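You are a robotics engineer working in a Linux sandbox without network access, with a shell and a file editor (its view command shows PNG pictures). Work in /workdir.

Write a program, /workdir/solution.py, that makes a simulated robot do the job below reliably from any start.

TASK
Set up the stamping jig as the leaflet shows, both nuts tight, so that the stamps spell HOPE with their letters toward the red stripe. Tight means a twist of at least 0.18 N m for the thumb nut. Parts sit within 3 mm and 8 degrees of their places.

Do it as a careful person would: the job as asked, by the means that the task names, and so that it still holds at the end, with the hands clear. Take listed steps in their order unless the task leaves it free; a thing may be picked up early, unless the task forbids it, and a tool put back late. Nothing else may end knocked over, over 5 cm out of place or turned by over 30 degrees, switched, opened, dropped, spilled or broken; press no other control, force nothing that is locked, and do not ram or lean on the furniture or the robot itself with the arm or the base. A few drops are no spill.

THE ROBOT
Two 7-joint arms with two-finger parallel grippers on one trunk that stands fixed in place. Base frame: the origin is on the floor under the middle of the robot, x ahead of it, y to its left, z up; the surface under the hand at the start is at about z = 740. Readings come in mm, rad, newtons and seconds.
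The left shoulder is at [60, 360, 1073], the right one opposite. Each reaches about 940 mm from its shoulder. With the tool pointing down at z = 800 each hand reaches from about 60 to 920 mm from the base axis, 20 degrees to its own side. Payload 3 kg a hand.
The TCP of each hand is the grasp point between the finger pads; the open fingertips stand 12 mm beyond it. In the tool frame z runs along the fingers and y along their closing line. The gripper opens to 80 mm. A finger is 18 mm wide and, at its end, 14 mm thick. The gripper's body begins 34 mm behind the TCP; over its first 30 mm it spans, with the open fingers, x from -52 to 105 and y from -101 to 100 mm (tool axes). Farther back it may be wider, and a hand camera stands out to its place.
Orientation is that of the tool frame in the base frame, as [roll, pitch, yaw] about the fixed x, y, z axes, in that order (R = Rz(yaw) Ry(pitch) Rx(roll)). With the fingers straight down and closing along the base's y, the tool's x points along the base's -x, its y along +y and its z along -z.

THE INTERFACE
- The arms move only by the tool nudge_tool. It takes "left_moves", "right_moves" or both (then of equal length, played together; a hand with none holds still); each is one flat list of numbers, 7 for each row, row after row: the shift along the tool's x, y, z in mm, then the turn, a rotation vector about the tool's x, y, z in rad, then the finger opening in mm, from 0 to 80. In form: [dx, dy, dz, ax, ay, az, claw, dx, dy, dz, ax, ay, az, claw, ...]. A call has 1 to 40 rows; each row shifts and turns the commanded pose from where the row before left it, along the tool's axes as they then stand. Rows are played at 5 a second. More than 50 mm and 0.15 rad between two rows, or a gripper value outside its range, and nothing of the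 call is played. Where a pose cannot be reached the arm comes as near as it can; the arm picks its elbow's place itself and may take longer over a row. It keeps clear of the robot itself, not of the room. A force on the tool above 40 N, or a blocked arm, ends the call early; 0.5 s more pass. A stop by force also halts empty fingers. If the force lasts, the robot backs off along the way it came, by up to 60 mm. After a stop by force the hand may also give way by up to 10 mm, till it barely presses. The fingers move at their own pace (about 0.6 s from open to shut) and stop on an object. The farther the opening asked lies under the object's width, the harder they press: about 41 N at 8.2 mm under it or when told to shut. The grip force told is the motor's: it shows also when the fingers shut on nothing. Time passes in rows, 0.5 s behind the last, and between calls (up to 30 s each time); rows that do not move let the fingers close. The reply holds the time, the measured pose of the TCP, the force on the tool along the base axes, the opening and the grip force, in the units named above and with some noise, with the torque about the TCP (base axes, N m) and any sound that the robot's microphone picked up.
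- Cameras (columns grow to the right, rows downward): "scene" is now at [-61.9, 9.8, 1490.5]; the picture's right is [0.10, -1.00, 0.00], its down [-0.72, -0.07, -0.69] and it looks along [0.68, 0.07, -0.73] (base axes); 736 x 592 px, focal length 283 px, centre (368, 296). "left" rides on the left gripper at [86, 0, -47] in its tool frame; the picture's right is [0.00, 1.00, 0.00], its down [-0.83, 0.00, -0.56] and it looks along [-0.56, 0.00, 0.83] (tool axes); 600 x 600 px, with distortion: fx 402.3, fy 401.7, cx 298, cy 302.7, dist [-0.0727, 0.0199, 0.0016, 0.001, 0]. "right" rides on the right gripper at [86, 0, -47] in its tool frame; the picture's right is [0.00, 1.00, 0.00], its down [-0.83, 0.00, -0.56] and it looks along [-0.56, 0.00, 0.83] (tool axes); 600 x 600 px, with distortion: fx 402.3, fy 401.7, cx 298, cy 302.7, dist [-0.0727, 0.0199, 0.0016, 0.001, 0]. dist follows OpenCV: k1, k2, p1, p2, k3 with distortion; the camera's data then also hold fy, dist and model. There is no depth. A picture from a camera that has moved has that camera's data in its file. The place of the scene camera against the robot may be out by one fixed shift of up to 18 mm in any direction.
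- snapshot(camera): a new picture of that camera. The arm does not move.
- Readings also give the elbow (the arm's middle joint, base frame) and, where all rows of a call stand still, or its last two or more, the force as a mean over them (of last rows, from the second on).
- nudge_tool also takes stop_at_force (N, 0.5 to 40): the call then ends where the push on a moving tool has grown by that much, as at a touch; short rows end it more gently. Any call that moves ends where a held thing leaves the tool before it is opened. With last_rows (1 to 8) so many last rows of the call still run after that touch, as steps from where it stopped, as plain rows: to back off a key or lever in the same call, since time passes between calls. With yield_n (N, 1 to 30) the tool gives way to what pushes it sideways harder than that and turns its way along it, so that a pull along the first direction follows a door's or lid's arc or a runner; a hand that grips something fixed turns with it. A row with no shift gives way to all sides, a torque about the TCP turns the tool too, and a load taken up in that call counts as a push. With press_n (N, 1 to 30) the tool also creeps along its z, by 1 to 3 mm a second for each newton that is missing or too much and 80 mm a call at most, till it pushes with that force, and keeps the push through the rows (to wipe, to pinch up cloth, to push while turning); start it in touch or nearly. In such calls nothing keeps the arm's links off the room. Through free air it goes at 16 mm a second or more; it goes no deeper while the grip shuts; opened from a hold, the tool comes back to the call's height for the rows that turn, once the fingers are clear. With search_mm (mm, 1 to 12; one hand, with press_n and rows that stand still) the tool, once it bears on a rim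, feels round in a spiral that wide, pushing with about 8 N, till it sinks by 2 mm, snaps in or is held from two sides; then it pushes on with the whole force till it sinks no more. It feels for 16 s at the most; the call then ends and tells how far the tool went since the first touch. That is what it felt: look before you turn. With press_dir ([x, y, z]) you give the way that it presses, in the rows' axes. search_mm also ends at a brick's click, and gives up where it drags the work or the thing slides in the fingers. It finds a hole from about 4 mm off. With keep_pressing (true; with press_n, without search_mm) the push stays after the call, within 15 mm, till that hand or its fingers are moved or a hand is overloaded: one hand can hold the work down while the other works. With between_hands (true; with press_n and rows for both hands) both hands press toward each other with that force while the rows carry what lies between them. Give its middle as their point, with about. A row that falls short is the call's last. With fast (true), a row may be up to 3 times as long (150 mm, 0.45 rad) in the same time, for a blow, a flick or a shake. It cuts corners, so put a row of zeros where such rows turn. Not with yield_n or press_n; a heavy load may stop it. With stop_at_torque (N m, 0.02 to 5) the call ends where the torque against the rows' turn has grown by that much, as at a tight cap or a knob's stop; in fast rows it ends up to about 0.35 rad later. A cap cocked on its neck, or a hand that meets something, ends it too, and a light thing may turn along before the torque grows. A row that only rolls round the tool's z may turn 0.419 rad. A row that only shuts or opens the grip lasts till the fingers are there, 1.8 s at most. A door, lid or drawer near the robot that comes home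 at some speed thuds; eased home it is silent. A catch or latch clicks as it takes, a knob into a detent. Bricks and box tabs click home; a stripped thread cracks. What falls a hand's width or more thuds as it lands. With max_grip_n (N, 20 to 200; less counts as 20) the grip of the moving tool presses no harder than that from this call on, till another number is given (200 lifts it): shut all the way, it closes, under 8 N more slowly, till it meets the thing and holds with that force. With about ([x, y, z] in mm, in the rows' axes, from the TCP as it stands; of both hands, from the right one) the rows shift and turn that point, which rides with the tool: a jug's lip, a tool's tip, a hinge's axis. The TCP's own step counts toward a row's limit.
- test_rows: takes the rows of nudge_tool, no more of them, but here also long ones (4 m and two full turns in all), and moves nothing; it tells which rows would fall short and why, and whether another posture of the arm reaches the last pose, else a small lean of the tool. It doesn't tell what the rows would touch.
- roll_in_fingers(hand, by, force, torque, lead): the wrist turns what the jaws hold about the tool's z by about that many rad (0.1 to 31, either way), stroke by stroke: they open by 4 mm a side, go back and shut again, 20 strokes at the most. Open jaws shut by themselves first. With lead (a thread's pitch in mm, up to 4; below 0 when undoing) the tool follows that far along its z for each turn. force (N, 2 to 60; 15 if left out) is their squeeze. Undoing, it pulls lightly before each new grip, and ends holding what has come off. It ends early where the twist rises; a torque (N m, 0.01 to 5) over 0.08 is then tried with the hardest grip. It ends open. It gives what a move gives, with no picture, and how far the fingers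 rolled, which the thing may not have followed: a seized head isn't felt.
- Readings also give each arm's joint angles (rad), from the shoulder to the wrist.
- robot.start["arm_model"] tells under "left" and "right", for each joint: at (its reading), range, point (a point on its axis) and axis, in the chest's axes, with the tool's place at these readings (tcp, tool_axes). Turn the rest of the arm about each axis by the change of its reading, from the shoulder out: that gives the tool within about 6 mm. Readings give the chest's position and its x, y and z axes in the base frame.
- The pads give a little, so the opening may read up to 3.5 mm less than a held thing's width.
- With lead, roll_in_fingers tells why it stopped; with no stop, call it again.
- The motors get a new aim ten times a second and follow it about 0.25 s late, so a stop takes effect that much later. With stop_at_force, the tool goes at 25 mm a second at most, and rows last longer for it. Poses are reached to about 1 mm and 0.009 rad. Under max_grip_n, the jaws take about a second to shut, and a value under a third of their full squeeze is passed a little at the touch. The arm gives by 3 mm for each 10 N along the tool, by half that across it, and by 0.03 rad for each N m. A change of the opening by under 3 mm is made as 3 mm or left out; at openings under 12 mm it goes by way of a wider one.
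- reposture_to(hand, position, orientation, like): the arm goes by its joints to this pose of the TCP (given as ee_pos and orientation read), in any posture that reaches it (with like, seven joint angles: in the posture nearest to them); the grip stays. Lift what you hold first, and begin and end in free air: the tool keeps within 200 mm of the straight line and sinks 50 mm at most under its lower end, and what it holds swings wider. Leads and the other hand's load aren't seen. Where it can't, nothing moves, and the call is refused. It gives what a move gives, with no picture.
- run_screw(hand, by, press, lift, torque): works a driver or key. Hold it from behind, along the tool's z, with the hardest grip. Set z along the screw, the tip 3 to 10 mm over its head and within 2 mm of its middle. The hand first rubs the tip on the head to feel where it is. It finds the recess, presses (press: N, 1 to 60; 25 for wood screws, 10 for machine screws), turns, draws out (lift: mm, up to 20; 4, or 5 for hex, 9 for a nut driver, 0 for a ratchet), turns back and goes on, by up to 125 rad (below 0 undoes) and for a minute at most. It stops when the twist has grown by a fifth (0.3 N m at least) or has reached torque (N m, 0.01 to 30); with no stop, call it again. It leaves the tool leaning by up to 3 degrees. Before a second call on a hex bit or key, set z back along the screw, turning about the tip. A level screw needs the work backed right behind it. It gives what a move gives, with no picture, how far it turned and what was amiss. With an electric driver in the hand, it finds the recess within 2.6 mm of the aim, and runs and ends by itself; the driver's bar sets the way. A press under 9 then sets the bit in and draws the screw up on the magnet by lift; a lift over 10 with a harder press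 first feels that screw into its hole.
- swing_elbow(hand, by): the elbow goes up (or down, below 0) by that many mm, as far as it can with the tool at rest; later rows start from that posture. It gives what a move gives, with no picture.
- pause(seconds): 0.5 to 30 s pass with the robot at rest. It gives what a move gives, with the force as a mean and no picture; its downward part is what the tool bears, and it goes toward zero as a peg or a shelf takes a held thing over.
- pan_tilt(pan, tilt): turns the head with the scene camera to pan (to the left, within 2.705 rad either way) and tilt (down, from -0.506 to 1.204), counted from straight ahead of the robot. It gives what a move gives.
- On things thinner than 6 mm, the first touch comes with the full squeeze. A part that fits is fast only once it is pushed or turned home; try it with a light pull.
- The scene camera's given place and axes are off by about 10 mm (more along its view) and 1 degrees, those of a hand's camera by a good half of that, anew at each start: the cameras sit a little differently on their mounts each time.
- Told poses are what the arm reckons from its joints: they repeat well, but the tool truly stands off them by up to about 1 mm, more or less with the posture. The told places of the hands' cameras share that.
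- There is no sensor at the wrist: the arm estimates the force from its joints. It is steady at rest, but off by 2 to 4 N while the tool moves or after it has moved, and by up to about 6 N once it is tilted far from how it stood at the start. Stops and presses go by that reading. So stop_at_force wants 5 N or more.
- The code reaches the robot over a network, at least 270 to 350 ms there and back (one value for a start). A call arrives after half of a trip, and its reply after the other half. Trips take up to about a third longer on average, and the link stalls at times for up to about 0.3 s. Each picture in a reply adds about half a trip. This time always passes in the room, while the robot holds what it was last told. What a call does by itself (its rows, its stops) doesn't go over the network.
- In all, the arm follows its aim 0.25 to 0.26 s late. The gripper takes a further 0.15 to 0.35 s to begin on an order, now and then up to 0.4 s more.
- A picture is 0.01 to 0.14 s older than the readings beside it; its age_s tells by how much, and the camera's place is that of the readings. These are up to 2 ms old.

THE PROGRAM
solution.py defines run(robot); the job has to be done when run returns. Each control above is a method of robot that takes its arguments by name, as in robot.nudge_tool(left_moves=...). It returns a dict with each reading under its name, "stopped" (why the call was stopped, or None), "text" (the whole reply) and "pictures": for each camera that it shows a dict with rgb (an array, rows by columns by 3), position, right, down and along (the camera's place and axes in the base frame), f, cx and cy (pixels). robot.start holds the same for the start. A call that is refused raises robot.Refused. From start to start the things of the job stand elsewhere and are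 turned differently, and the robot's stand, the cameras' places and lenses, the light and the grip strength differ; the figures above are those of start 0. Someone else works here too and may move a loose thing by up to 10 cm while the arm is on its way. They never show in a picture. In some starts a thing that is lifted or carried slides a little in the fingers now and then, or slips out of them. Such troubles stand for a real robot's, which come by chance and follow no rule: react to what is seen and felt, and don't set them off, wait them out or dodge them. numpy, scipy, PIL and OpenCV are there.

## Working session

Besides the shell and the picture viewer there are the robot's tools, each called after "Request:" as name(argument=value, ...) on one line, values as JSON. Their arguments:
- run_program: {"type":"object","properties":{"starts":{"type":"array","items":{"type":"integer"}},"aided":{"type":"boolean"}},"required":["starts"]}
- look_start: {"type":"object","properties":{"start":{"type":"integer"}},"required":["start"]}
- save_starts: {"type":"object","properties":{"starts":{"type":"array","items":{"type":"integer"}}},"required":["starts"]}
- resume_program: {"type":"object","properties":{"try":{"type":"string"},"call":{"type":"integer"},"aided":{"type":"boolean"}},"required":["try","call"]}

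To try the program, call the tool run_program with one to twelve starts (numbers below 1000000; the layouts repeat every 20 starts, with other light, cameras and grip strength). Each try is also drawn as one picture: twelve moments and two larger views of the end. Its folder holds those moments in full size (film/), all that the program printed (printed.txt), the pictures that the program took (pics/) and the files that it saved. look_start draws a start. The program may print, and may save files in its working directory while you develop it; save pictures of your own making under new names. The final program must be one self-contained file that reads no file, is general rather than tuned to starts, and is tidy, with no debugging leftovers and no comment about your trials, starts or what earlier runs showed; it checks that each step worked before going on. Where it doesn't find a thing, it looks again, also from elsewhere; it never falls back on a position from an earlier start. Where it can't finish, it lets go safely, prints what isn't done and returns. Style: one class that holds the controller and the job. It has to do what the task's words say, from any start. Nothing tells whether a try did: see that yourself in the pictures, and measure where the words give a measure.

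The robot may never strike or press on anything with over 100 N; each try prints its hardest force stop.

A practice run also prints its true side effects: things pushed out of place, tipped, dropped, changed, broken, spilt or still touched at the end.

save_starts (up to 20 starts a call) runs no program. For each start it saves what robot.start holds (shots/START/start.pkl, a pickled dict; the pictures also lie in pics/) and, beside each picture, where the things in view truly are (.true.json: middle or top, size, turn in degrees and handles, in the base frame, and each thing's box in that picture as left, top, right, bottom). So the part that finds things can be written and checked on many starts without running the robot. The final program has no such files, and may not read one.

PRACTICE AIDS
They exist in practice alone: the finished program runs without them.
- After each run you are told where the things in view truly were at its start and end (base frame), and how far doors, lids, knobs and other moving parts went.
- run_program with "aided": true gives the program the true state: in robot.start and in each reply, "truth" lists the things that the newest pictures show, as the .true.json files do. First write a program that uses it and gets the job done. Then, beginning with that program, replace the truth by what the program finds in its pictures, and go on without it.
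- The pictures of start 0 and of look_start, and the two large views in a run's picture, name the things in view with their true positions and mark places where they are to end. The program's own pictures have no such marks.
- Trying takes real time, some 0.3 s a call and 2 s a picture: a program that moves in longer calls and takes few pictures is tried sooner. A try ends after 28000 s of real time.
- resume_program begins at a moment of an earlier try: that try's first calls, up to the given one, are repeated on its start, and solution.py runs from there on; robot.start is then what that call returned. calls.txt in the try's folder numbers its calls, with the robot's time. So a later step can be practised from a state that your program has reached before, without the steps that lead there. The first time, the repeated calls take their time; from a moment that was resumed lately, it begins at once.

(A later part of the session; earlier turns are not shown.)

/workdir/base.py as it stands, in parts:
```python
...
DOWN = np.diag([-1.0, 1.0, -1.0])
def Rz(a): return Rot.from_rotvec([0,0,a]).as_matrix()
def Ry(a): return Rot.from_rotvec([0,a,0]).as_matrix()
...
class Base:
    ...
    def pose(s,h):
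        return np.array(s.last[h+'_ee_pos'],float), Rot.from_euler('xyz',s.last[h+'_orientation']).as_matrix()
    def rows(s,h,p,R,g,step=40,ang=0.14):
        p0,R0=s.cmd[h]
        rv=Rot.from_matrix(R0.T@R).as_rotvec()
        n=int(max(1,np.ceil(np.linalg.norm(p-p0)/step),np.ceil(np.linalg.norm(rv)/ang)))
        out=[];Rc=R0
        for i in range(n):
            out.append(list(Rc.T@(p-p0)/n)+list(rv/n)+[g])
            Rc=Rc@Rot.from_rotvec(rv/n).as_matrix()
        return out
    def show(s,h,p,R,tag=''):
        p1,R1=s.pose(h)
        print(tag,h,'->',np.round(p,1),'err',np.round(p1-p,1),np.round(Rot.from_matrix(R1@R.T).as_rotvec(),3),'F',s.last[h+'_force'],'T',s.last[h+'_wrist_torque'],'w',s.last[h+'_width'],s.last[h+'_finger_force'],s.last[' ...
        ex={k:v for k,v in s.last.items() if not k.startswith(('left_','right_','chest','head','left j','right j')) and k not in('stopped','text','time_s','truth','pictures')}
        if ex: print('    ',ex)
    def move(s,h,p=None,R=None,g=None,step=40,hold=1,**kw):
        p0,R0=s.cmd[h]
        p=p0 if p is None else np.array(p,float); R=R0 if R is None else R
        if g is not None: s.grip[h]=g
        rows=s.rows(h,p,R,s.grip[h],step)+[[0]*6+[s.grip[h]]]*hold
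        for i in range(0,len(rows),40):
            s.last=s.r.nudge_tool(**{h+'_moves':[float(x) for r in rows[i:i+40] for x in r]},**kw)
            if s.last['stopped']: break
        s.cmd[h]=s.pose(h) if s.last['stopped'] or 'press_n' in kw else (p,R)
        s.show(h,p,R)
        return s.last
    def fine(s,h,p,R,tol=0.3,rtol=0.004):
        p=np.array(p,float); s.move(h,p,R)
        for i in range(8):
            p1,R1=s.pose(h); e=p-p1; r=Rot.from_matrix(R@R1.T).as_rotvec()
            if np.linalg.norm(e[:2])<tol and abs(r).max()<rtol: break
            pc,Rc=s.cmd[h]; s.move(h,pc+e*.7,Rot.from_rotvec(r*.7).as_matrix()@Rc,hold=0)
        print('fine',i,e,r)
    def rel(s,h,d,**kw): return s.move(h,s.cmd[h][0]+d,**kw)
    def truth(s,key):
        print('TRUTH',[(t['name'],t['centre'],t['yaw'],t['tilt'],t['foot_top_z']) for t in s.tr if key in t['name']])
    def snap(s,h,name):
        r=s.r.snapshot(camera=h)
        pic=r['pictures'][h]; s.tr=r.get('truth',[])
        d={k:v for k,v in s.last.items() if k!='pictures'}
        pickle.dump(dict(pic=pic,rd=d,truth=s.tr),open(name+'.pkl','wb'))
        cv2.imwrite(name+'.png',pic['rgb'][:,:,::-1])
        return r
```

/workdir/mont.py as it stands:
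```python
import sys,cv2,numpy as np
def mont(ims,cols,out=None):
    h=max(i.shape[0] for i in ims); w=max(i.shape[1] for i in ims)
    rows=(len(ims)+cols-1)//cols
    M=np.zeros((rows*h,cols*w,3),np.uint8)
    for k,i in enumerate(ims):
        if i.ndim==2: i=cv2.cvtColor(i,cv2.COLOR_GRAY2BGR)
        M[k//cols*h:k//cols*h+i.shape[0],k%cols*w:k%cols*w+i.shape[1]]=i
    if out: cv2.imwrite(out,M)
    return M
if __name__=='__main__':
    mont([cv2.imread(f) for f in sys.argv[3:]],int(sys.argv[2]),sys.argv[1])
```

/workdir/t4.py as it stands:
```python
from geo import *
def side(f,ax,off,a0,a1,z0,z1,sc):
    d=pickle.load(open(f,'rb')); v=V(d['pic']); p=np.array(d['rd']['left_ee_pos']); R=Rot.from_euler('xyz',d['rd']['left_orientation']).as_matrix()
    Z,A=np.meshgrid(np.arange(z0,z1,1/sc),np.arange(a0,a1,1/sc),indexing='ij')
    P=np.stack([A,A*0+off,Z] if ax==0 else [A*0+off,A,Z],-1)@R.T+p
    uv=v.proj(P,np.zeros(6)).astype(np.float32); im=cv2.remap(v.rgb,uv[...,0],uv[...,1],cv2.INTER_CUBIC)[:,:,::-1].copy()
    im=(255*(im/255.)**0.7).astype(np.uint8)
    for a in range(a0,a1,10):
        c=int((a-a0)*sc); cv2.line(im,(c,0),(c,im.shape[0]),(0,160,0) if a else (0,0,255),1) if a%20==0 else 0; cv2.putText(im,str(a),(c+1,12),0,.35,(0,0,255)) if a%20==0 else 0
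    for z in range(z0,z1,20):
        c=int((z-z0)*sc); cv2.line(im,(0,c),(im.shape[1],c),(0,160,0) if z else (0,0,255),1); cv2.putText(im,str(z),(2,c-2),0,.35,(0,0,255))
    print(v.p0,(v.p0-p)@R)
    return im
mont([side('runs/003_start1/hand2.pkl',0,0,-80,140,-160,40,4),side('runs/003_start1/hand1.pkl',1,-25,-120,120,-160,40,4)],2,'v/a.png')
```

```bash
cd /workdir; d=$(ls -d runs/* | tail -1); echo $d; cat $d/printed.txt | grep -v -E "^(left_|chest|head|right_j|right_el)|\{'stopped in" | sed "s/'left_mean force.*\]//; s/the force on the tool changed by.*got/FORCE/; s/ letter stamp//g"| cut -c1-330; cd $d; python3 - <<'E'
import sys; sys.path.insert(0,'/workdir')
from mont import *
mont([cv2.resize(cv2.rotate(cv2.imread(n+'.png'),cv2.ROTATE_180),(450,450),interpolation=cv2.INTER_AREA) for n in 'n1 n2 n2b n2c n3 n4 n5 n8 s00 s01 s02 s03 s04 s11 s12 s14'.split()],4,'/workdir/v/b.png')
E
cd /workdir; sed -i '$d' t4.py; cat >> t4.py <<E
mont([side('$d/hand1.pkl',0,0,-80,140,-160,40,3),side('$d/hand2.pkl',1,-40,-120,120,-160,40,3),side('$d/hand3.pkl',1,86,-120,120,-160,40,3)],3,'v/a.png')
E
python3 t4.py
```

```text
runs/005_start1
 left -> [ 560.  150. 1000.] err [ 0.5 -1.4 -0.4] [ 0.004  0.002 -0.001] F [0.4, -2.3, -0.9] T [0.36, 0.22, 0.42] w 79.9 0.0 None t 61.4
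 right -> [ 560. -150. 1040.] err [0.3 0.3 0.1] [-0.     0.003  0.001] F [2.2, -0.9, 1.6] T [0.01, -0.05, 0.0] w 79.9 0.2 None t 63.6
 right -> [ 540. -120. 1000.] err [ 0.6 -0.4  0.3] [-0.001 -0.003  0.   ] F [1.7, -1.8, -1.7] T [0.18, -0.21, 0.25] w 79.9 0.0 None t 67.3
 left -> [ 560.  150. 1000.] err [ 0.8 -0.8 -0.6] [0.002 0.002 0.003] F [-0.5, -1.1, -0.3] T [0.22, -0.05, 0.33] w 79.9 0.0 None t 71.3
 left -> [ 560.  150. 1000.] err [ 0.7 -1.2 -0.6] [ 0.005 -0.002  0.003] F [-0.2, -2.7, -0.6] T [0.31, 0.16, 0.29] w 39.8 0.1 None t 77.7
 right -> [ 560. -250. 1000.] err [ 0.  -0.7  0.2] [-0.002  0.    -0.002] F [-1.8, 1.3, -2.2] T [-0.07, -0.28, 0.0] w 79.9 0.1 None t 82.0
 left -> [560. 350. 950.] err [-0.4 -0.8 -0.7] [-0.001  0.002  0.006] F [-0.8, -2.1, -1.4] T [0.39, -0.08, 0.38] w 39.8 0.0 None t 85.4
 right -> [ 599. -166.  880.] err [ 0.  -0.1  0. ] [-0.002 -0.001 -0.001] F [2.0, -2.2, -1.0] T [0.21, -0.06, 0.36] w 43.9 0.0 None t 87.5
 right -> [ 599. -166.  790.] err [ 0.9 -0.8  1.2] [-0.003 -0.001 -0.001] F [0.4, -0.2, 0.4] T [0.01, 0.07, 0.3] w 43.9 0.1 None t 92.1
 right -> [ 598. -166.  765.] err [ 1.  -0.8  0.5] [-0.003 -0.001 -0.001] F [-0.1, 1.1, 1.3] T [-0.04, -0.23, 0.26] w 43.9 0.0 None t 95.0
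 right -> [ 598. -166.  765.] err [ 1.  -0.8  0.7] [-0.002 -0.001 -0.001] F [-0.1, 0.8, 1.4] T [-0.05, -0.24, 0.27] w 25.2 29.3 None t 97.7
 right -> [ 598. -166.  855.] err [ 0.3 -0.8  1.1] [-0.002 -0.001 -0.001] F [-0.5, 1.0, -3.0] T [0.06, -0.16, 0.13] w 25.2 28.5 None t 99.4
TRUTH [('thumb nut', [696.0, -147.0, 756.0], 71.0, 0, [749.0, 763.0]), ('thumb nut', [598.0, -167.0, 846.0], 28.0, 0, [839.0, 853.0])]
 right -> [ 540. -100.  850.] err [ 0.2 -0.7  0.6] [-0.002 -0.001 -0.001] F [1.3, 0.3, -1.8] T [-0.03, -0.07, 0.17] w 25.2 28.8 None t 101.6
 right -> [ 540. -100.  780.] err [ 0.8 -0.3  0.7] [-0.003 -0.001 -0.001] F [1.4, -1.3, -1.3] T [0.05, -0.04, 0.23] w 25.2 28.4 None t 103.1
 right -> [ 540. -100.  760.] err [ 0.6 -0.5  5.6] [-0.003 -0.001 -0.001] F [-0.4, -0.3, -0.1] T [0.09, -0.04, 0.41] w 25.2 28.7 stopped in row 11 (right hand): FORCE t 106.1
 right -> [ 540.6 -100.5  765.6] err [0. 0. 0.] [0. 0. 0.] F [-0.1, -0.1, -0.5] T [0.09, -0.05, 0.41] w 40.1 0.0 None t 108.1
 right -> [ 540.6 -100.5  785.6] err [-0.4  0.1 -0.4] [0. 0. 0.] F [1.4, -0.7, 1.8] T [-0.06, -0.04, 0.02] w 40.1 0.0 None t 109.4
 right -> [ 541. -100.  785.] err [ 0.2  0.1 -0.3] [-0.002 -0.004 -0.   ] F [2.2, -1.0, 0.2] T [0.19, 0.01, 0.31] w 40.1 0.1 None t 110.9
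TRUTH [('thumb nut', [696.0, -147.0, 756.0], 71.0, 0, [749.0, 763.0]), ('thumb nut', [540.0, -100.0, 756.0], 28.0, 0, [749.0, 763.0])]
 right -> [ 541. -100.  764.] err [-0.1  0.1 -0.3] [-0.002 -0.004 -0.   ] F [0.1, -0.9, -0.8] T [0.1, 0.1, 0.34] w 40.1 0.1 None t 112.7
 right -> [ 541. -100.  764.] err [-0.1  0.3 -0.4] [-0.002 -0.004 -0.   ] F [0.1, -0.8, -0.9] T [0.1, 0.1, 0.34] w 25.2 28.9 None t 114.8
 right -> [ 541. -100.  854.] err [-0.1  0.4  0.3] [ 0.    -0.    -0.001] F [-0.6, -0.5, -2.3] T [0.19, -0.36, -0.1] w 25.2 28.9 None t 116.5
TRUTH [('thumb nut', [696.0, -147.0, 756.0], 71.0, 0, [749.0, 763.0]), ('thumb nut', [540.0, -100.0, 846.0], 28.0, 1, [839.0, 854.0])]
 right -> [587. -10. 850.] err [-0.6 -0.1 -0.3] [0.    0.    0.002] F [-0.4, 1.4, 0.6] T [-0.08, -0.33, 0.14] w 25.2 29.1 None t 118.7
 right -> [587. -10. 826.] err [0.2 0.5 0.4] [ 0.    -0.    -0.001] F [1.2, -0.3, 0.6] T [-0.11, -0.02, 0.22] w 25.2 29.1 None t 120.0
 right -> [586.9 -10.4 825.7] err [0.2 0.8 0.6] [ 0.001 -0.    -0.001] F [1.3, -0.2, 0.7] T [-0.13, -0.02, 0.22] w 25.2 29.0 None t 121.0
 right -> [586.8 -10.7 825.5] err [ 0.3 -0.1  0.8] [ 0.001 -0.    -0.001] F [1.4, 0.3, 0.9] T [-0.19, -0.01, 0.26] w 25.2 29.6 None t 122.1
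 right -> [586.7 -10.1 825.3] err [ 0.3  0.5 -0.3] [ 0.001 -0.    -0.002] F [0.8, 0.9, -0.7] T [-0.11, -0.01, 0.21] w 25.2 29.3 None t 123.2
 right -> [586.7 -10.4 826. ] err [0.2 0.8 0.2] [ 0.002 -0.    -0.002] F [0.8, 0.8, -0.3] T [-0.08, 0.01, 0.2] w 25.2 28.8 None t 124.2
 right -> [586.8 -10.7 825.9] err [ 0.1  0.  -0.1] [ 0.002 -0.    -0.003] F [1.2, 0.6, -0.2] T [-0.01, 0.1, 0.21] w 25.2 28.9 None t 125.3
 right -> [586.9 -10.2 826. ] err [0.1 0.6 0.6] [ 0.002 -0.    -0.003] F [0.5, 0.4, -0.2] T [0.01, 0.02, 0.22] w 25.2 28.4 None t 126.4
 right -> [586.9 -10.5 825.6] err [ 0.2  0.8 -0.1] [ 0.002 -0.    -0.003] F [1.3, 0.6, -1.1] T [0.09, 0.07, 0.24] w 25.2 28.3 None t 127.5
 right -> [586.8 -10.7 825.9] err [0.3 0.1 0.7] [ 0.003 -0.    -0.004] F [2.7, 0.3, -1.8] T [0.03, 0.22, 0.17] w 25.2 29.2 None t 128.5
fine 7 [-0.1 -0.3  0.5] [-0.     0.     0.001]
TRUTH [('thumb nut', [696.0, -147.0, 756.0], 71.0, 0, [749.0, 763.0]), ('thumb nut', [587.0, -10.0, 819.0], 28.0, 0, [812.0, 826.0])]
 right -> [586.8 -10.7 813.9] err [0.3 0.2 5.6] [ 0.003  0.    -0.002] F [0.9, 0.9, 0.8] T [-0.01, 0.03, 0.21] w 25.2 29.0 stopped in row 9 (right hand): FORCE t 131.7
TRUTH [('thumb nut', [696.0, -147.0, 756.0], 71.0, 0, [749.0, 763.0]), ('thumb nut', [587.0, -10.0, 811.0], 30.0, 0, [804.0, 818.0])]
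 right -> [587.1 -10.5 819.5] err [-0.6  0.1 -1.2] [-0.007 -0.004 -0.022] F [0.2, -0.2, -1.1] T [-0.07, -0.18, 0.12] w 39.6 0.0 None t 161.0
     {'fingers rolled': 6.301, 'strokes': 4}
TRUTH [('thumb nut', [696.0, -147.0, 756.0], 71.0, 0, [749.0, 763.0]), ('thumb nut', [587.0, -10.0, 810.0], 29.0, 0, [803.0, 817.0])]
 right -> [586.5 -10.4 818.3] err [ 0.4 -0.8 -2.9] [-0.005  0.012 -1.748] F [1.4, 0.5, -2.4] T [0.0, 0.06, 0.16] w 39.4 0.2 None t 224.8
     {'fingers rolled': 17.453, 'strokes': 7}
TRUTH [('thumb nut', [696.0, -147.0, 756.0], 71.0, 0, [749.0, 763.0]), ('thumb nut', [587.0, -11.0, 808.0], 109.0, 0, [801.0, 815.0])]
 right -> [586.9 -11.2 815.4] err [-0.4  0.3 -1.5] [ 0.004 -0.004 -0.006] F [-0.9, -1.1, 0.6] T [0.02, -0.32, 0.19] w 40.1 0.1 None t 287.4
     {'fingers rolled': 15.708, 'strokes': 6}
TRUTH [('thumb nut', [696.0, -147.0, 756.0], 71.0, 0, [749.0, 763.0]), ('thumb nut', [587.0, -11.0, 805.0], 30.0, 0, [798.0, 812.0])]
 right -> [586.5 -10.9 813.9] err [0. 0. 0.] [0. 0. 0.] F [-0.9, -1.1, 0.5] T [0.01, -0.33, 0.19] w 49.9 0.0 None t 289.8
 right -> [586.5 -10.9 883.9] err [-0.4  0.1 -0.5] [-0.    -0.002 -0.   ] F [1.3, 1.1, 0.0] T [-0.13, 0.07, 0.02] w 49.9 0.0 None t 291.3
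TRUTH [('thumb nut', [696.0, -147.0, 756.0], 71.0, 0, [749.0, 763.0]), ('thumb nut', [587.0, -11.0, 805.0], 30.0, 0, [798.0, 812.0])]
 right -> [ 652. -195.  870.] err [-55.9 152.2  11.4] [ 0.019 -0.007  2.463] F [0.0, 0.3, -0.5] T [-0.16, -0.04, 0.22] w 30.0 0.1 None t 294.1
     {'right hand out of reach, approached as far as the arm can': 'row 4 (row 4: joint 2, 7 at its end (1 is at the shoulder); short by 3.0 mm and 0.087 rad)'}
 right -> [ 652. -195.  840.] err [-56.2 151.7  11.9] [ 0.019 -0.007  2.461] F [0.5, -0.5, -0.3] T [0.01, -0.33, 0.06] w 30.0 0.1 None t 295.4
 right -> [ 652. -195.  815.] err [-56.  152.   11.9] [ 0.019 -0.007  2.461] F [-0.5, -0.6, 0.9] T [0.02, -0.27, 0.26] w 30.0 0.0 None t 297.4
 right -> [ 691.2 -301.4  806.7] err [-95.5 259.9  20.3] [-0.016  0.006 -2.1  ] F [-0.6, -1.5, 1.4] T [0.19, -0.35, 0.13] w 30.0 0.0 None t 298.4
     {'right hand out of reach, approached as far as the arm can': 'row 1 (row 1: joint 7 at its end (1 is at the shoulder); short by 7.0 mm and 0.122 rad)'}
 right -> [ 730.6 -408.8  798.3] err [-134.9  367.3   28.6] [-0.003  0.001 -0.377] F [-0.5, -1.5, 1.2] T [0.19, -0.35, 0.14] w 30.0 0.0 None t 299.5
     {'right hand out of reach, approached as far as the arm can': 'row 1 (row 1: joint 7 at its end (1 is at the shoulder); short by 9.0 mm and 0.14 rad)'}
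 right -> [ 770.  -516.3  789.9] err [-174.3  474.8   37. ] [ 0.01  -0.004  1.345] F [-0.7, -1.5, 1.3] T [0.2, -0.37, 0.14] w 30.0 0.0 None t 300.6
     {'right hand out of reach, approached as far as the arm can': 'row 1 (row 1: joint 7 at its end (1 is at the shoulder); short by 9.0 mm and 0.14 rad)'}
 right -> [ 809.4 -623.8  781.6] err [-213.7  582.2   45.3] [ 0.024 -0.008  3.068] F [-0.6, -1.6, 1.2] T [0.21, -0.37, 0.14] w 30.0 0.0 None t 301.6
     {'right hand out of reach, approached as far as the arm can': 'row 1 (row 1: joint 7 at its end (1 is at the shoulder); short by 9.0 mm and 0.14 rad)'}
 right -> [ 848.8 -731.2  773.3] err [-253.1  689.7   53.6] [-0.012  0.004 -1.493] F [-0.6, -1.6, 1.2] T [0.2, -0.36, 0.13] w 30.0 0.0 None t 302.8
     {'right hand out of reach, approached as far as the arm can': 'row 1 (row 1: joint 7 at its end (1 is at the shoulder); short by 9.0 mm and 0.14 rad)'}
 right -> [ 888.2 -838.6  765. ] err [-292.5  797.2   61.9] [ 0.002 -0.001  0.23 ] F [-0.6, -1.6, 1.2] T [0.21, -0.36, 0.14] w 30.0 0.0 None t 303.9
     {'right hand out of reach, approached as far as the arm can': 'row 1 (row 1: joint 7 at its end (1 is at the shoulder); short by 9.0 mm and 0.14 rad)'}
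 right -> [ 927.7 -946.1  756.6] err [-332.   904.6   70.3] [ 0.015 -0.005  1.952] F [-0.6, -1.5, 1.3] T [0.2, -0.36, 0.15] w 30.0 0.0 None t 305.0
     {'right hand out of reach, approached as far as the arm can': 'row 1 (row 1: joint 7 at its end (1 is at the shoulder); short by 9.0 mm and 0.14 rad)'}
 right -> [  967.1 -1053.6   748.3] err [-371.4 1012.1   78.6] [-0.02   0.007 -2.608] F [-0.5, -1.6, 1.3] T [0.22, -0.35, 0.14] w 30.0 0.0 None t 306.0
     {'right hand out of reach, approached as far as the arm can': 'row 1 (row 1: joint 7 at its end (1 is at the shoulder); short by 9.0 mm and 0.14 rad)'}
fine 7 [  56.3 -153.5  -11.9] [-0.019  0.007 -2.461]
 right -> [  967.1 -1053.6   748.3] err [-371.4 1012.1   78.6] [-0.02   0.007 -2.608] F [-0.6, -1.5, 1.3] T [0.2, -0.35, 0.14] w 0.0 23.0 None t 308.1
 right -> [  967.1 -1053.6   778.3] err [-371.4 1012.4   78.1] [-0.02   0.007 -2.608] F [0.0, -1.2, 0.3] T [0.15, -0.14, -0.06] w 0.0 22.5 None t 310.4
 right -> [  967.1 -1053.6   828.3] err [-371.3 1012.4   78.2] [-0.019  0.005 -2.608] F [-0.2, -0.8, -1.3] T [0.19, -0.12, -0.02] w 0.0 22.7 None t 311.8
TRUTH [('blue', [652.0, -155.0, 785.0], -90.0, 0, [749.0, 821.0]), ('yellow', [652.0, -75.0, 785.0], -90.0, 0, [749.0, 821.0]), ('green', [652.0, -195.0, 785.0], -90.0, 0, [749.0, 821.0]), ('orange', [652.0, -115.0, 785.0], -90.0, 0, [749.0, 821.0])]
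 right -> [587.  40. 895.] err [ 255.3 -293.1   27. ] [-0.016  0.005 -2.606] F [1.0, 2.0, -0.3] T [-0.22, -0.13, 0.21] w 0.0 23.0 None t 315.3
     {'right hand out of reach, approached as far as the arm can': 'row 9 (row 9: joint 7 at its end (1 is at the shoulder); short by 35.0 mm and 0.0 rad)'}
 right -> [587.  40. 869.] err [ 255.9 -292.4   27.4] [-0.02   0.007 -2.609] F [0.2, -1.6, 0.2] T [0.15, -0.29, 0.32] w 0.0 22.2 None t 318.1
 right -> [407.9 244.7 849.8] err [ 447.5 -501.6   44.5] [ 0.01  -0.002  1.946] F [1.8, -1.4, 0.8] T [0.15, 0.02, 0.11] w 0.0 22.9 None t 319.7
     {'right hand out of reach, approached as far as the arm can': 'row 1 (row 1: the arm is stretched; short by 5.0 mm and 0.035 rad)'}
 right -> [220.  452.5 832.1] err [ 511.  -960.4   43.8] [ 0.004 -0.004  1.95 ] F [-0.9, 0.9, 0.6] T [-0.15, -0.28, 0.34] w 0.0 23.3 None t 323.3
 right -> [119.2 836.  827.3] err [  290.7 -1576.7    42.6] [ 0.007 -0.005  1.95 ] F [0.3, 0.9, 0.8] T [0.0, -0.13, 0.14] w 0.0 22.8 None t 326.2
 right -> [ 243.2 1382.5  826.7] err [ -384.9 -2207.7    44.5] [ 0.009 -0.002  1.94 ] F [0.4, -0.3, 0.8] T [0.17, -0.24, 0.21] w 0.0 22.6 None t 331.1
 right -> [ 753.2 1988.2  825.1] err [-1083.  -2751.     46.7] [ 0.019 -0.014  1.896] F [1.1, 1.0, 1.2] T [-0.17, -0.07, 0.28] w 0.0 22.9 None t 334.0
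     {'right hand out of reach, approached as far as the arm can': 'row 6 (row 6: joint 1, 7 at its end (1 is at the shoulder); short by 41.0 mm and 0.017 rad)'}
 right -> [1395.  2550.1  823.2] err [-1732.5 -3309.2    48. ] [ 0.016 -0.028  1.845] F [1.0, -1.0, -1.7] T [0.1, -0.07, 0.17] w 0.0 22.9 None t 335.2
     {'right hand out of reach, approached as far as the arm can': 'row 1 (row 1: joint 1, 7 at its end (1 is at the shoulder); short by 30.0 mm and 0.017 rad)'}
 right -> [2042.2 3109.5  821.6] err [-2387.5 -3864.2    48.7] [ 0.013 -0.033  1.787] F [2.0, -1.3, -0.5] T [0.21, 0.12, 0.18] w 0.0 22.6 None t 336.3
     {'right hand out of reach, approached as far as the arm can': 'row 1 (row 1: joint 1, 7 at its end (1 is at the shoulder); short by 30.0 mm and 0.017 rad)'}
 right -> [2694.8 3665.8  820.7] err [-3047.2 -4416.2    49.5] [ 0.004 -0.029  1.732] F [0.1, -1.0, 0.0] T [0.1, -0.14, 0.01] w 0.0 22.8 None t 337.5
     {'right hand out of reach, approached as far as the arm can': 'row 1 (row 1: joint 1, 7 at its end (1 is at the shoulder); short by 30.0 mm and 0.017 rad)'}
fine 7 [932.3 794.7  -1.3] [ 0.009 -0.018  0.078]
TRUTH [('blue', [652.0, -155.0, 785.0], -90.0, 0, [749.0, 821.0]), ('yellow', [652.0, -75.0, 785.0], -90.0, 0, [749.0, 821.0]), ('green', [652.0, -195.0, 785.0], -90.0, 0, [749.0, 821.0]), ('orange', [652.0, -115.0, 785.0], -90.0, 0, [749.0, 821.0])]
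 right -> [2694.8 3665.8  792.7] err [-3046.4 -4414.7    49.3] [ 0.004 -0.029  1.732] F [-0.6, -1.8, 0.6] T [0.23, -0.29, 0.24] w 0.0 22.9 None t 342.0
TRUTH [('blue', [652.0, -155.0, 785.0], -90.0, 0, [749.0, 821.0]), ('yellow', [652.0, -75.0, 785.0], -90.0, 0, [749.0, 821.0]), ('green', [652.0, -195.0, 785.0], -90.0, 0, [749.0, 821.0]), ('orange', [652.0, -115.0, 785.0], -90.0, 0, [749.0, 821.0])]
 right -> [2694.8 3665.8  792.7] err [-3046.4 -4414.7    49.3] [ 0.004 -0.029  1.732] F [-0.6, -1.8, 0.6] T [0.23, -0.3, 0.24] w 24.0 0.2 None t 344.7
 right -> [2694.8 3665.8  842.7] err [-3045.8 -4418.1    48.1] [ 0.02  -0.028  1.723] F [1.6, 1.3, -1.1] T [-0.06, -0.07, 0.29] w 24.0 0.0 None t 346.5
TRUTH [('blue', [652.0, -155.0, 785.0], -90.0, 0, [749.0, 821.0]), ('yellow', [652.0, -75.0, 785.0], -90.0, 0, [749.0, 821.0]), ('green', [652.0, -195.0, 785.0], -90.0, 0, [749.0, 821.0]), ('orange', [652.0, -115.0, 785.0], -90.0, 0, [749.0, 821.0])]
 right -> [ 652. -155.  870.] err [-159.3 -885.    31.9] [-0.006  0.015  0.292] F [-0.6, 1.0, 0.7] T [-0.18, -0.25, 0.14] w 30.0 0.1 None t 355.7
     {'right hand out of reach, approached as far as the arm can': 'row 1 (row 1: the arm is stretched; short by 39.0 mm and 0.017 rad)'}
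 right -> [ 652. -155.  840.] err [-160.1 -885.5   32.4] [-0.007  0.013  0.292] F [-0.4, -0.7, 0.6] T [0.22, -0.1, 0.25] w 30.0 0.0 None t 357.1
 right -> [ 652. -155.  815.] err [-160.5 -885.4   31.8] [-0.006  0.015  0.292] F [-0.4, -0.2, -0.9] T [-0.22, -0.1, 0.24] w 30.0 0.0 None t 358.9
 right -> [764.4 464.8 792.7] err [-345.8 -879.8   29.2] [-0.009  0.007  0.293] F [-1.8, 1.1, -0.6] T [-0.05, -0.52, 0.3] w 30.0 0.2 None t 363.4
 right -> [927.7 646.8 787.9] err [-404.6 -840.5   27.2] [-0.008  0.015  0.296] F [-0.3, -2.4, 1.6] T [0.22, -0.37, 0.15] w 30.0 0.1 None t 365.7
 right -> [1018.   673.9  787.8] err [-416.1 -815.6   25.5] [-0.008  0.016  0.298] F [0.8, -0.2, -0.3] T [-0.03, -0.15, 0.21] w 30.0 0.0 None t 367.2
 right -> [1053.   664.6  789. ] err [-417.  -804.5   26.7] [-0.006  0.021  0.297] F [-4.9, 0.6, 1.5] T [0.01, -0.37, 0.11] w 29.0 0.1 None t 368.2
 right -> [1064.2  654.   788.5] err [-414.7 -798.4   27.4] [-0.002  0.012  0.296] F [-8.1, 4.0, 4.3] T [0.06, -0.3, 0.22] w 28.6 0.0 None t 369.3
 right -> [1066.   646.6  787.9] err [-412.3 -797.6   27.5] [-0.001  0.007  0.296] F [-6.4, 3.1, 6.6] T [-0.08, -0.5, 0.18] w 29.0 0.1 None t 370.4
 right -> [1064.8  643.8  787.6] err [-411.5 -797.7   27.1] [-0.005  0.007  0.302] F [-4.8, 3.3, 3.0] T [0.08, -0.2, 0.28] w 29.0 0.1 None t 371.6
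 right -> [1063.9  643.   787.8] err [-410.6 -797.9   26.7] [-0.002  0.01   0.304] F [-3.6, 4.6, 0.5] T [-0.04, -0.08, 0.18] w 29.0 0.0 None t 372.7
fine 7 [-1.3 -1.1  0.3] [ 0.005  0.004 -0.007]
 right -> [1063.9  643.   787.8] err [-409.7 -801.5   25.7] [-0.001  0.01   0.292] F [0.3, -0.2, -0.1] T [0.14, -0.17, 0.16] w 0.0 21.4 None t 374.9
 right -> [1063.9  643.   817.8] err [-408.9 -800.8   25.1] [-0.001  0.01   0.292] F [-0.8, -0.4, -1.2] T [0.08, -0.19, 0.03] w 0.0 21.2 None t 377.1
 right -> [1063.9  643.   867.8] err [-409.3 -800.8   25.5] [-0.001  0.01   0.292] F [-1.2, 1.3, 0.1] T [-0.03, -0.44, 0.12] w 0.0 21.9 None t 378.6
TRUTH [('blue', [686.0, -158.0, 785.0], -87.0, 11, [748.0, 822.0]), ('yellow', [677.0, -76.0, 785.0], -86.0, 0, [749.0, 821.0]), ('green', [688.0, -195.0, 785.0], -86.0, 8, [749.0, 822.0]), ('orange', [680.0, -115.0, 785.0], -86.0, 0, [749.0, 821.0])]
 right -> [587.  80. 895.] err [-225.6 -914.1   33.6] [-0.007  0.011  0.293] F [0.6, -1.9, -0.4] T [0.2, -0.05, 0.17] w 0.0 21.6 None t 384.2
 right -> [587.  80. 869.] err [-225.5 -913.9   32.8] [-0.005  0.01   0.295] F [0.6, -0.4, 1.3] T [-0.03, -0.09, 0.01] w 0.0 21.6 None t 385.9
 right -> [744.8 719.7 846. ] err [-418.  -895.9   29.6] [-0.012  0.011  0.293] F [0.1, 0.0, -0.2] T [-0.22, -0.23, 0.1] w 0.0 21.7 None t 390.2
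 right -> [926.9 899.1 841.4] err [-476.8 -851.7   26.8] [-0.004  0.019  0.29 ] F [1.6, 1.8, -0.6] T [-0.17, -0.14, 0.1] w 0.0 21.8 None t 392.5
 right -> [1022.8  921.9  842. ] err [-487.4 -824.7   25.1] [-0.006  0.018  0.292] F [0.2, 0.0, 1.1] T [-0.03, -0.29, 0.17] w 0.0 21.6 None t 393.9
 right -> [1058.9  909.8  843.3] err [-485.1 -813.8   25. ] [-0.003  0.016  0.291] F [-0.4, -0.5, -0.7] T [0.04, -0.21, -0.01] w 0.0 22.1 None t 395.1
 right -> [1068.2  898.6  843.8] err [-483.2 -810.6   24.6] [0.001 0.015 0.292] F [-1.4, 2.4, -1.3] T [-0.34, -0.27, 0.13] w 0.0 21.5 None t 396.2
 right -> [1069.6  893.   844.2] err [-480.8 -809.6   24.5] [-0.003  0.013  0.293] F [1.3, -0.2, -0.4] T [0.03, 0.08, 0.11] w 0.0 21.7 None t 397.3
 right -> [1068.3  890.6  844.4] err [-480.6 -809.8   25. ] [-0.005  0.011  0.297] F [1.9, 0.8, 0.5] T [-0.05, 0.02, 0.13] w 0.0 21.2 None t 398.4
 right -> [1067.8  890.   844.2] err [-479.7 -810.3   25.1] [-0.007  0.008  0.297] F [1.5, 0.1, -0.4] T [-0.04, -0.09, 0.13] w 0.0 21.6 None t 399.4
fine 7 [-0.7 -0.8 -0.4] [ 0.003  0.004 -0.004]
TRUTH [('blue', [686.0, -158.0, 785.0], -87.0, 11, [748.0, 822.0]), ('yellow', [677.0, -76.0, 785.0], -86.0, 0, [749.0, 821.0]), ('green', [688.0, -195.0, 785.0], -86.0, 8, [749.0, 822.0]), ('orange', [680.0, -115.0, 785.0], -86.0, 0, [749.0, 821.0])]
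 right -> [1067.8  890.   816.2] err [-480.3 -810.8   24.8] [-0.008  0.013  0.292] F [0.4, -0.3, 0.7] T [0.04, -0.21, 0.18] w 0.0 21.3 None t 403.9
TRUTH [('blue', [686.0, -158.0, 785.0], -87.0, 11, [748.0, 822.0]), ('yellow', [677.0, -76.0, 785.0], -86.0, 0, [749.0, 821.0]), ('green', [688.0, -195.0, 785.0], -86.0, 8, [749.0, 822.0]), ('orange', [680.0, -115.0, 785.0], -86.0, 0, [749.0, 821.0])]
 right -> [1067.8  890.   816.2] err [-480.3 -810.8   24.9] [-0.008  0.013  0.292] F [0.3, -0.2, 0.8] T [0.03, -0.21, 0.19] w 24.0 0.1 None t 406.6
 right -> [1067.8  890.   866.2] err [-479.7 -810.    25. ] [-0.008  0.013  0.292] F [-1.1, 0.2, -0.4] T [0.02, -0.25, 0.12] w 24.0 0.1 None t 408.0
TRUTH [('blue', [686.0, -158.0, 785.0], -87.0, 11, [748.0, 822.0]), ('yellow', [677.0, -76.0, 785.0], -86.0, 0, [749.0, 821.0]), ('green', [688.0, -195.0, 785.0], -86.0, 8, [749.0, 822.0]), ('orange', [680.0, -115.0, 785.0], -86.0, 0, [749.0, 821.0])]
[ 540.5 -207.8  956.1] [  19.98853766 -356.88025901   42.63166768]
[ 540.5 -207.9  956.1] [357.14884426  20.87358426  42.61908639]
[ 540.5 -207.9  956.1] [-356.82397591  -21.76536105   41.48179445]
```

View /workdir/v/a.png

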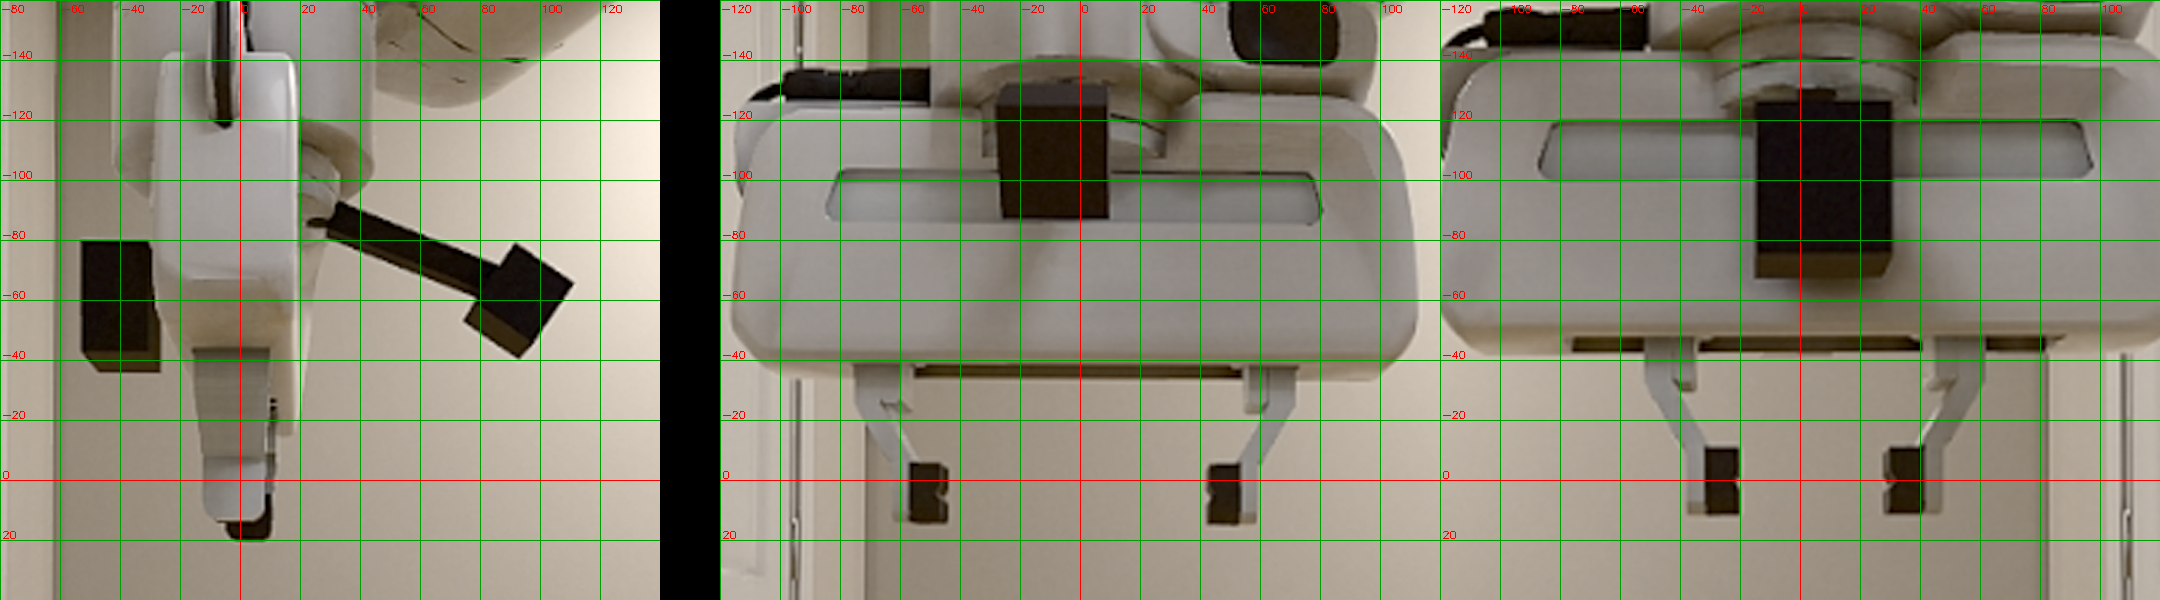

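View /workdir/v/b.png

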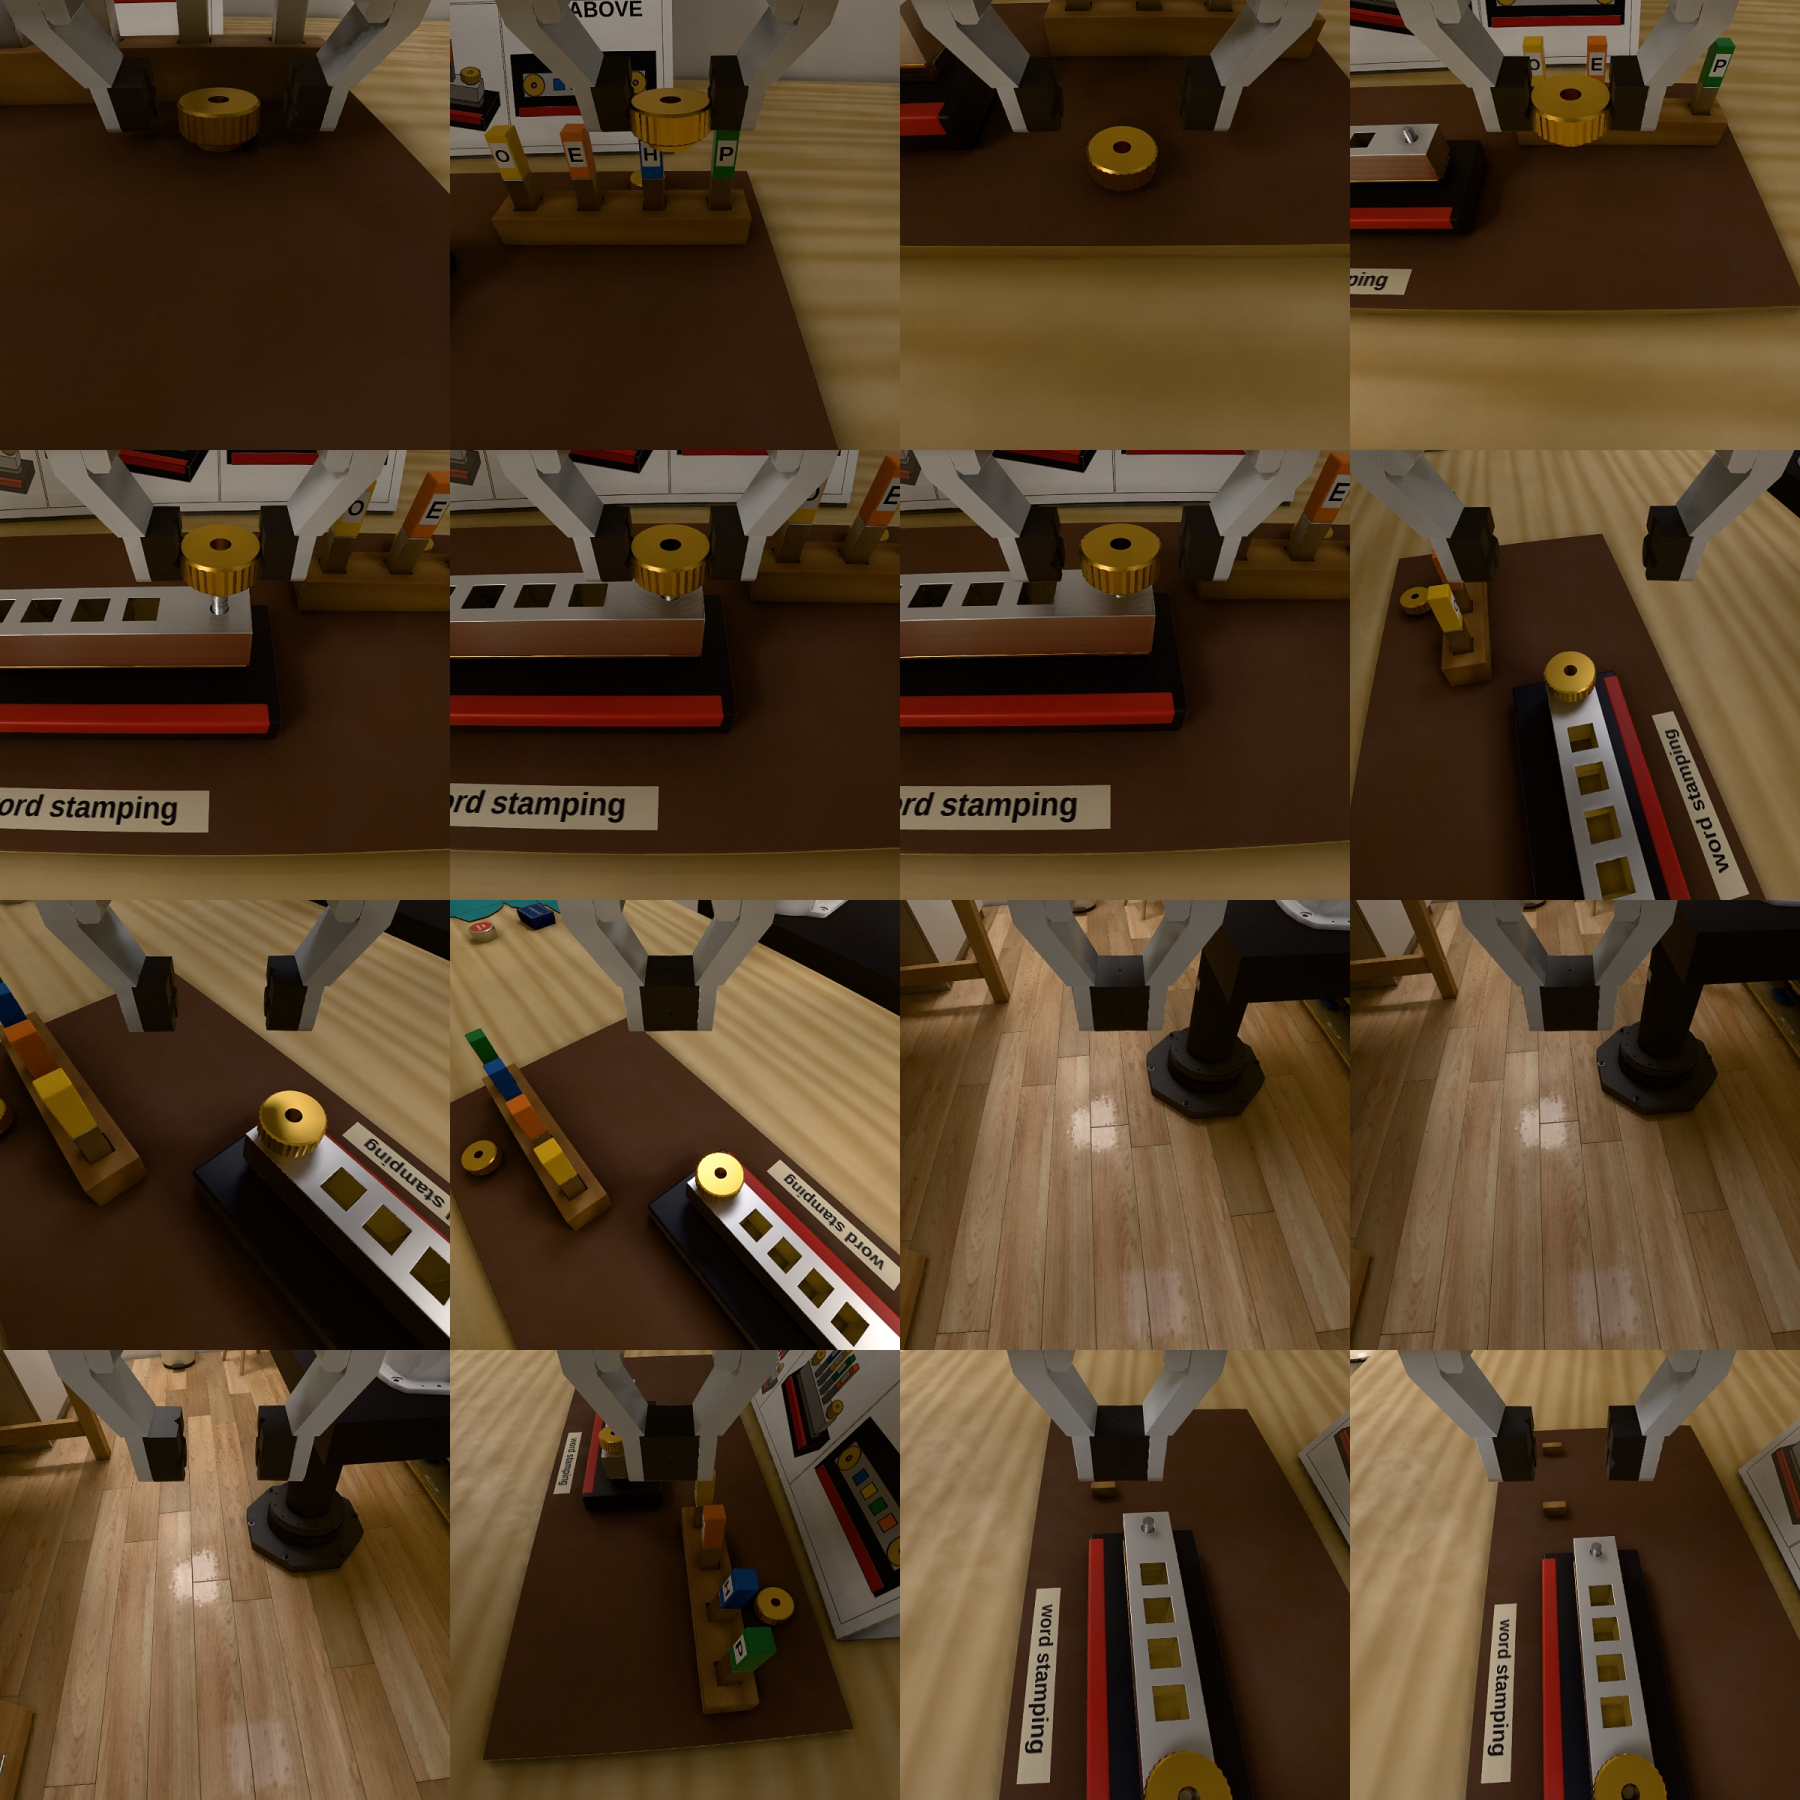

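```bash
cd /workdir; grep -n roll -A1 runs/005_start1/calls.txt; python3 - <<'E'
s=open('base.py').read()
a=s.index("    def rows("); b=s.index("    def show(")
s=s[:a]+'''    def yaw(s,h,p,R):
        sg=1 if h=='right' else -1
        mid=np.arctan2(p[1]+sg*360,p[0]-60)+sg*0.785
        y=np.arctan2(-R[0,1],R[1,1])
        return mid+(y-mid+np.pi)%(2*np.pi)-np.pi
    def rows(s,h,p,R,g,step=40,ang=0.14):
        p0,R0=s.cmd[h]
        y0,y1=s.yaw(h,p0,R0),s.yaw(h,p,R); A=Rz(-y0)@R0; rv=Rot.from_matrix(A.T@Rz(-y1)@R).as_rotvec()
        n=int(max(1,np.ceil(np.linalg.norm(p-p0)/step),np.ceil(np.hypot(np.linalg.norm(rv),y1-y0)/ang*1.02)))
        out=[];Rc=R0
        for i in range(1,n+1):
            Rn=Rz(y0+(y1-y0)*i/n)@A@Rot.from_rotvec(rv*i/n).as_matrix()
            out.append(list(Rc.T@(p-p0)/n)+list(Rot.from_matrix(Rc.T@Rn).as_rotvec())+[g]); Rc=Rn
        return out
'''+s[b:]
s=s.replace("        s.show(h,p,R)\n","        s.show(h,p,R)\n        if 'out of reach' in s.last['text']: raise RuntimeError('reach')\n")
s=s.replace("if not k.startswith(('left_','right_','chest','head','left j','right j'))","if not k.startswith(('left_','right_','chest','head','left j','right j','stopped in'))").replace("s.last['stopped'],'t'","(s.last['stopped'] or '')[:70],'t'")
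open('base.py','w').write(s)
E
cat base.py > solution.py; cat >> solution.py <<'E'
def run(robot):
    b=Base(robot); L='left'; R='right'
    RL=Rz(-H)@DOWN; RR=Rz(H)@DOWN
    p=b.cmd[R][0]
    b.move(R,p,Rz(1.5)@DOWN); print(b.last['right_joint angles'],b.last['right_elbow'])
    for i in range(2):
        b.last=robot.roll_in_fingers(hand=R,by=6,lead=1.0,torque=0.3); b.show(R,*b.cmd[R]); b.cmd[R]=b.pose(R); print(b.last['stopped'])
        b.snap(R,f'n{5+i}'); b.truth('nut')
    b.move(R,g=50,hold=2); b.rel(R,[0,0,70]); b.snap(R,'n8'); b.truth('nut'); b.truth('guide')
    for k,(y,yt) in enumerate([(-195,40),(-155,80)]):
        b.move(R,[652,y,890],RR,30); b.move(R,[652,y,840]); b.snap(R,f's{k}0')
        b.fine(R,[652,y,815],RR,tol=.6); b.move(R,g=0,hold=3); b.rel(R,[0,0,30],step=5); b.rel(R,[0,0,50]); b.snap(R,f's{k}1'); b.truth('letter')
        b.move(R,[587,yt,895]); b.fine(R,[587,yt,869],RR); b.snap(R,f's{k}2'); b.truth('letter')
        if k==0:
            b.move(L,[570,200,860],Rz(-1.5708)@Ry(-0.8)@DOWN); b.snap(L,'side'); b.move(L,[560,350,950],DOWN)
        b.rel(R,[0,0,-28],step=2,stop_at_force=6); b.snap(R,f's{k}3'); b.truth('letter')
        b.move(R,g=24,hold=3); b.rel(R,[0,0,50]); b.snap(R,f's{k}4'); b.truth('letter')
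E
```

```text
81:81 161.0 s roll_in_fingers
82-82 161.3 s snapshot
83:83 224.8 s roll_in_fingers
84-84 225.1 s snapshot
85:85 287.4 s roll_in_fingers
86-86 287.7 s snapshot
```

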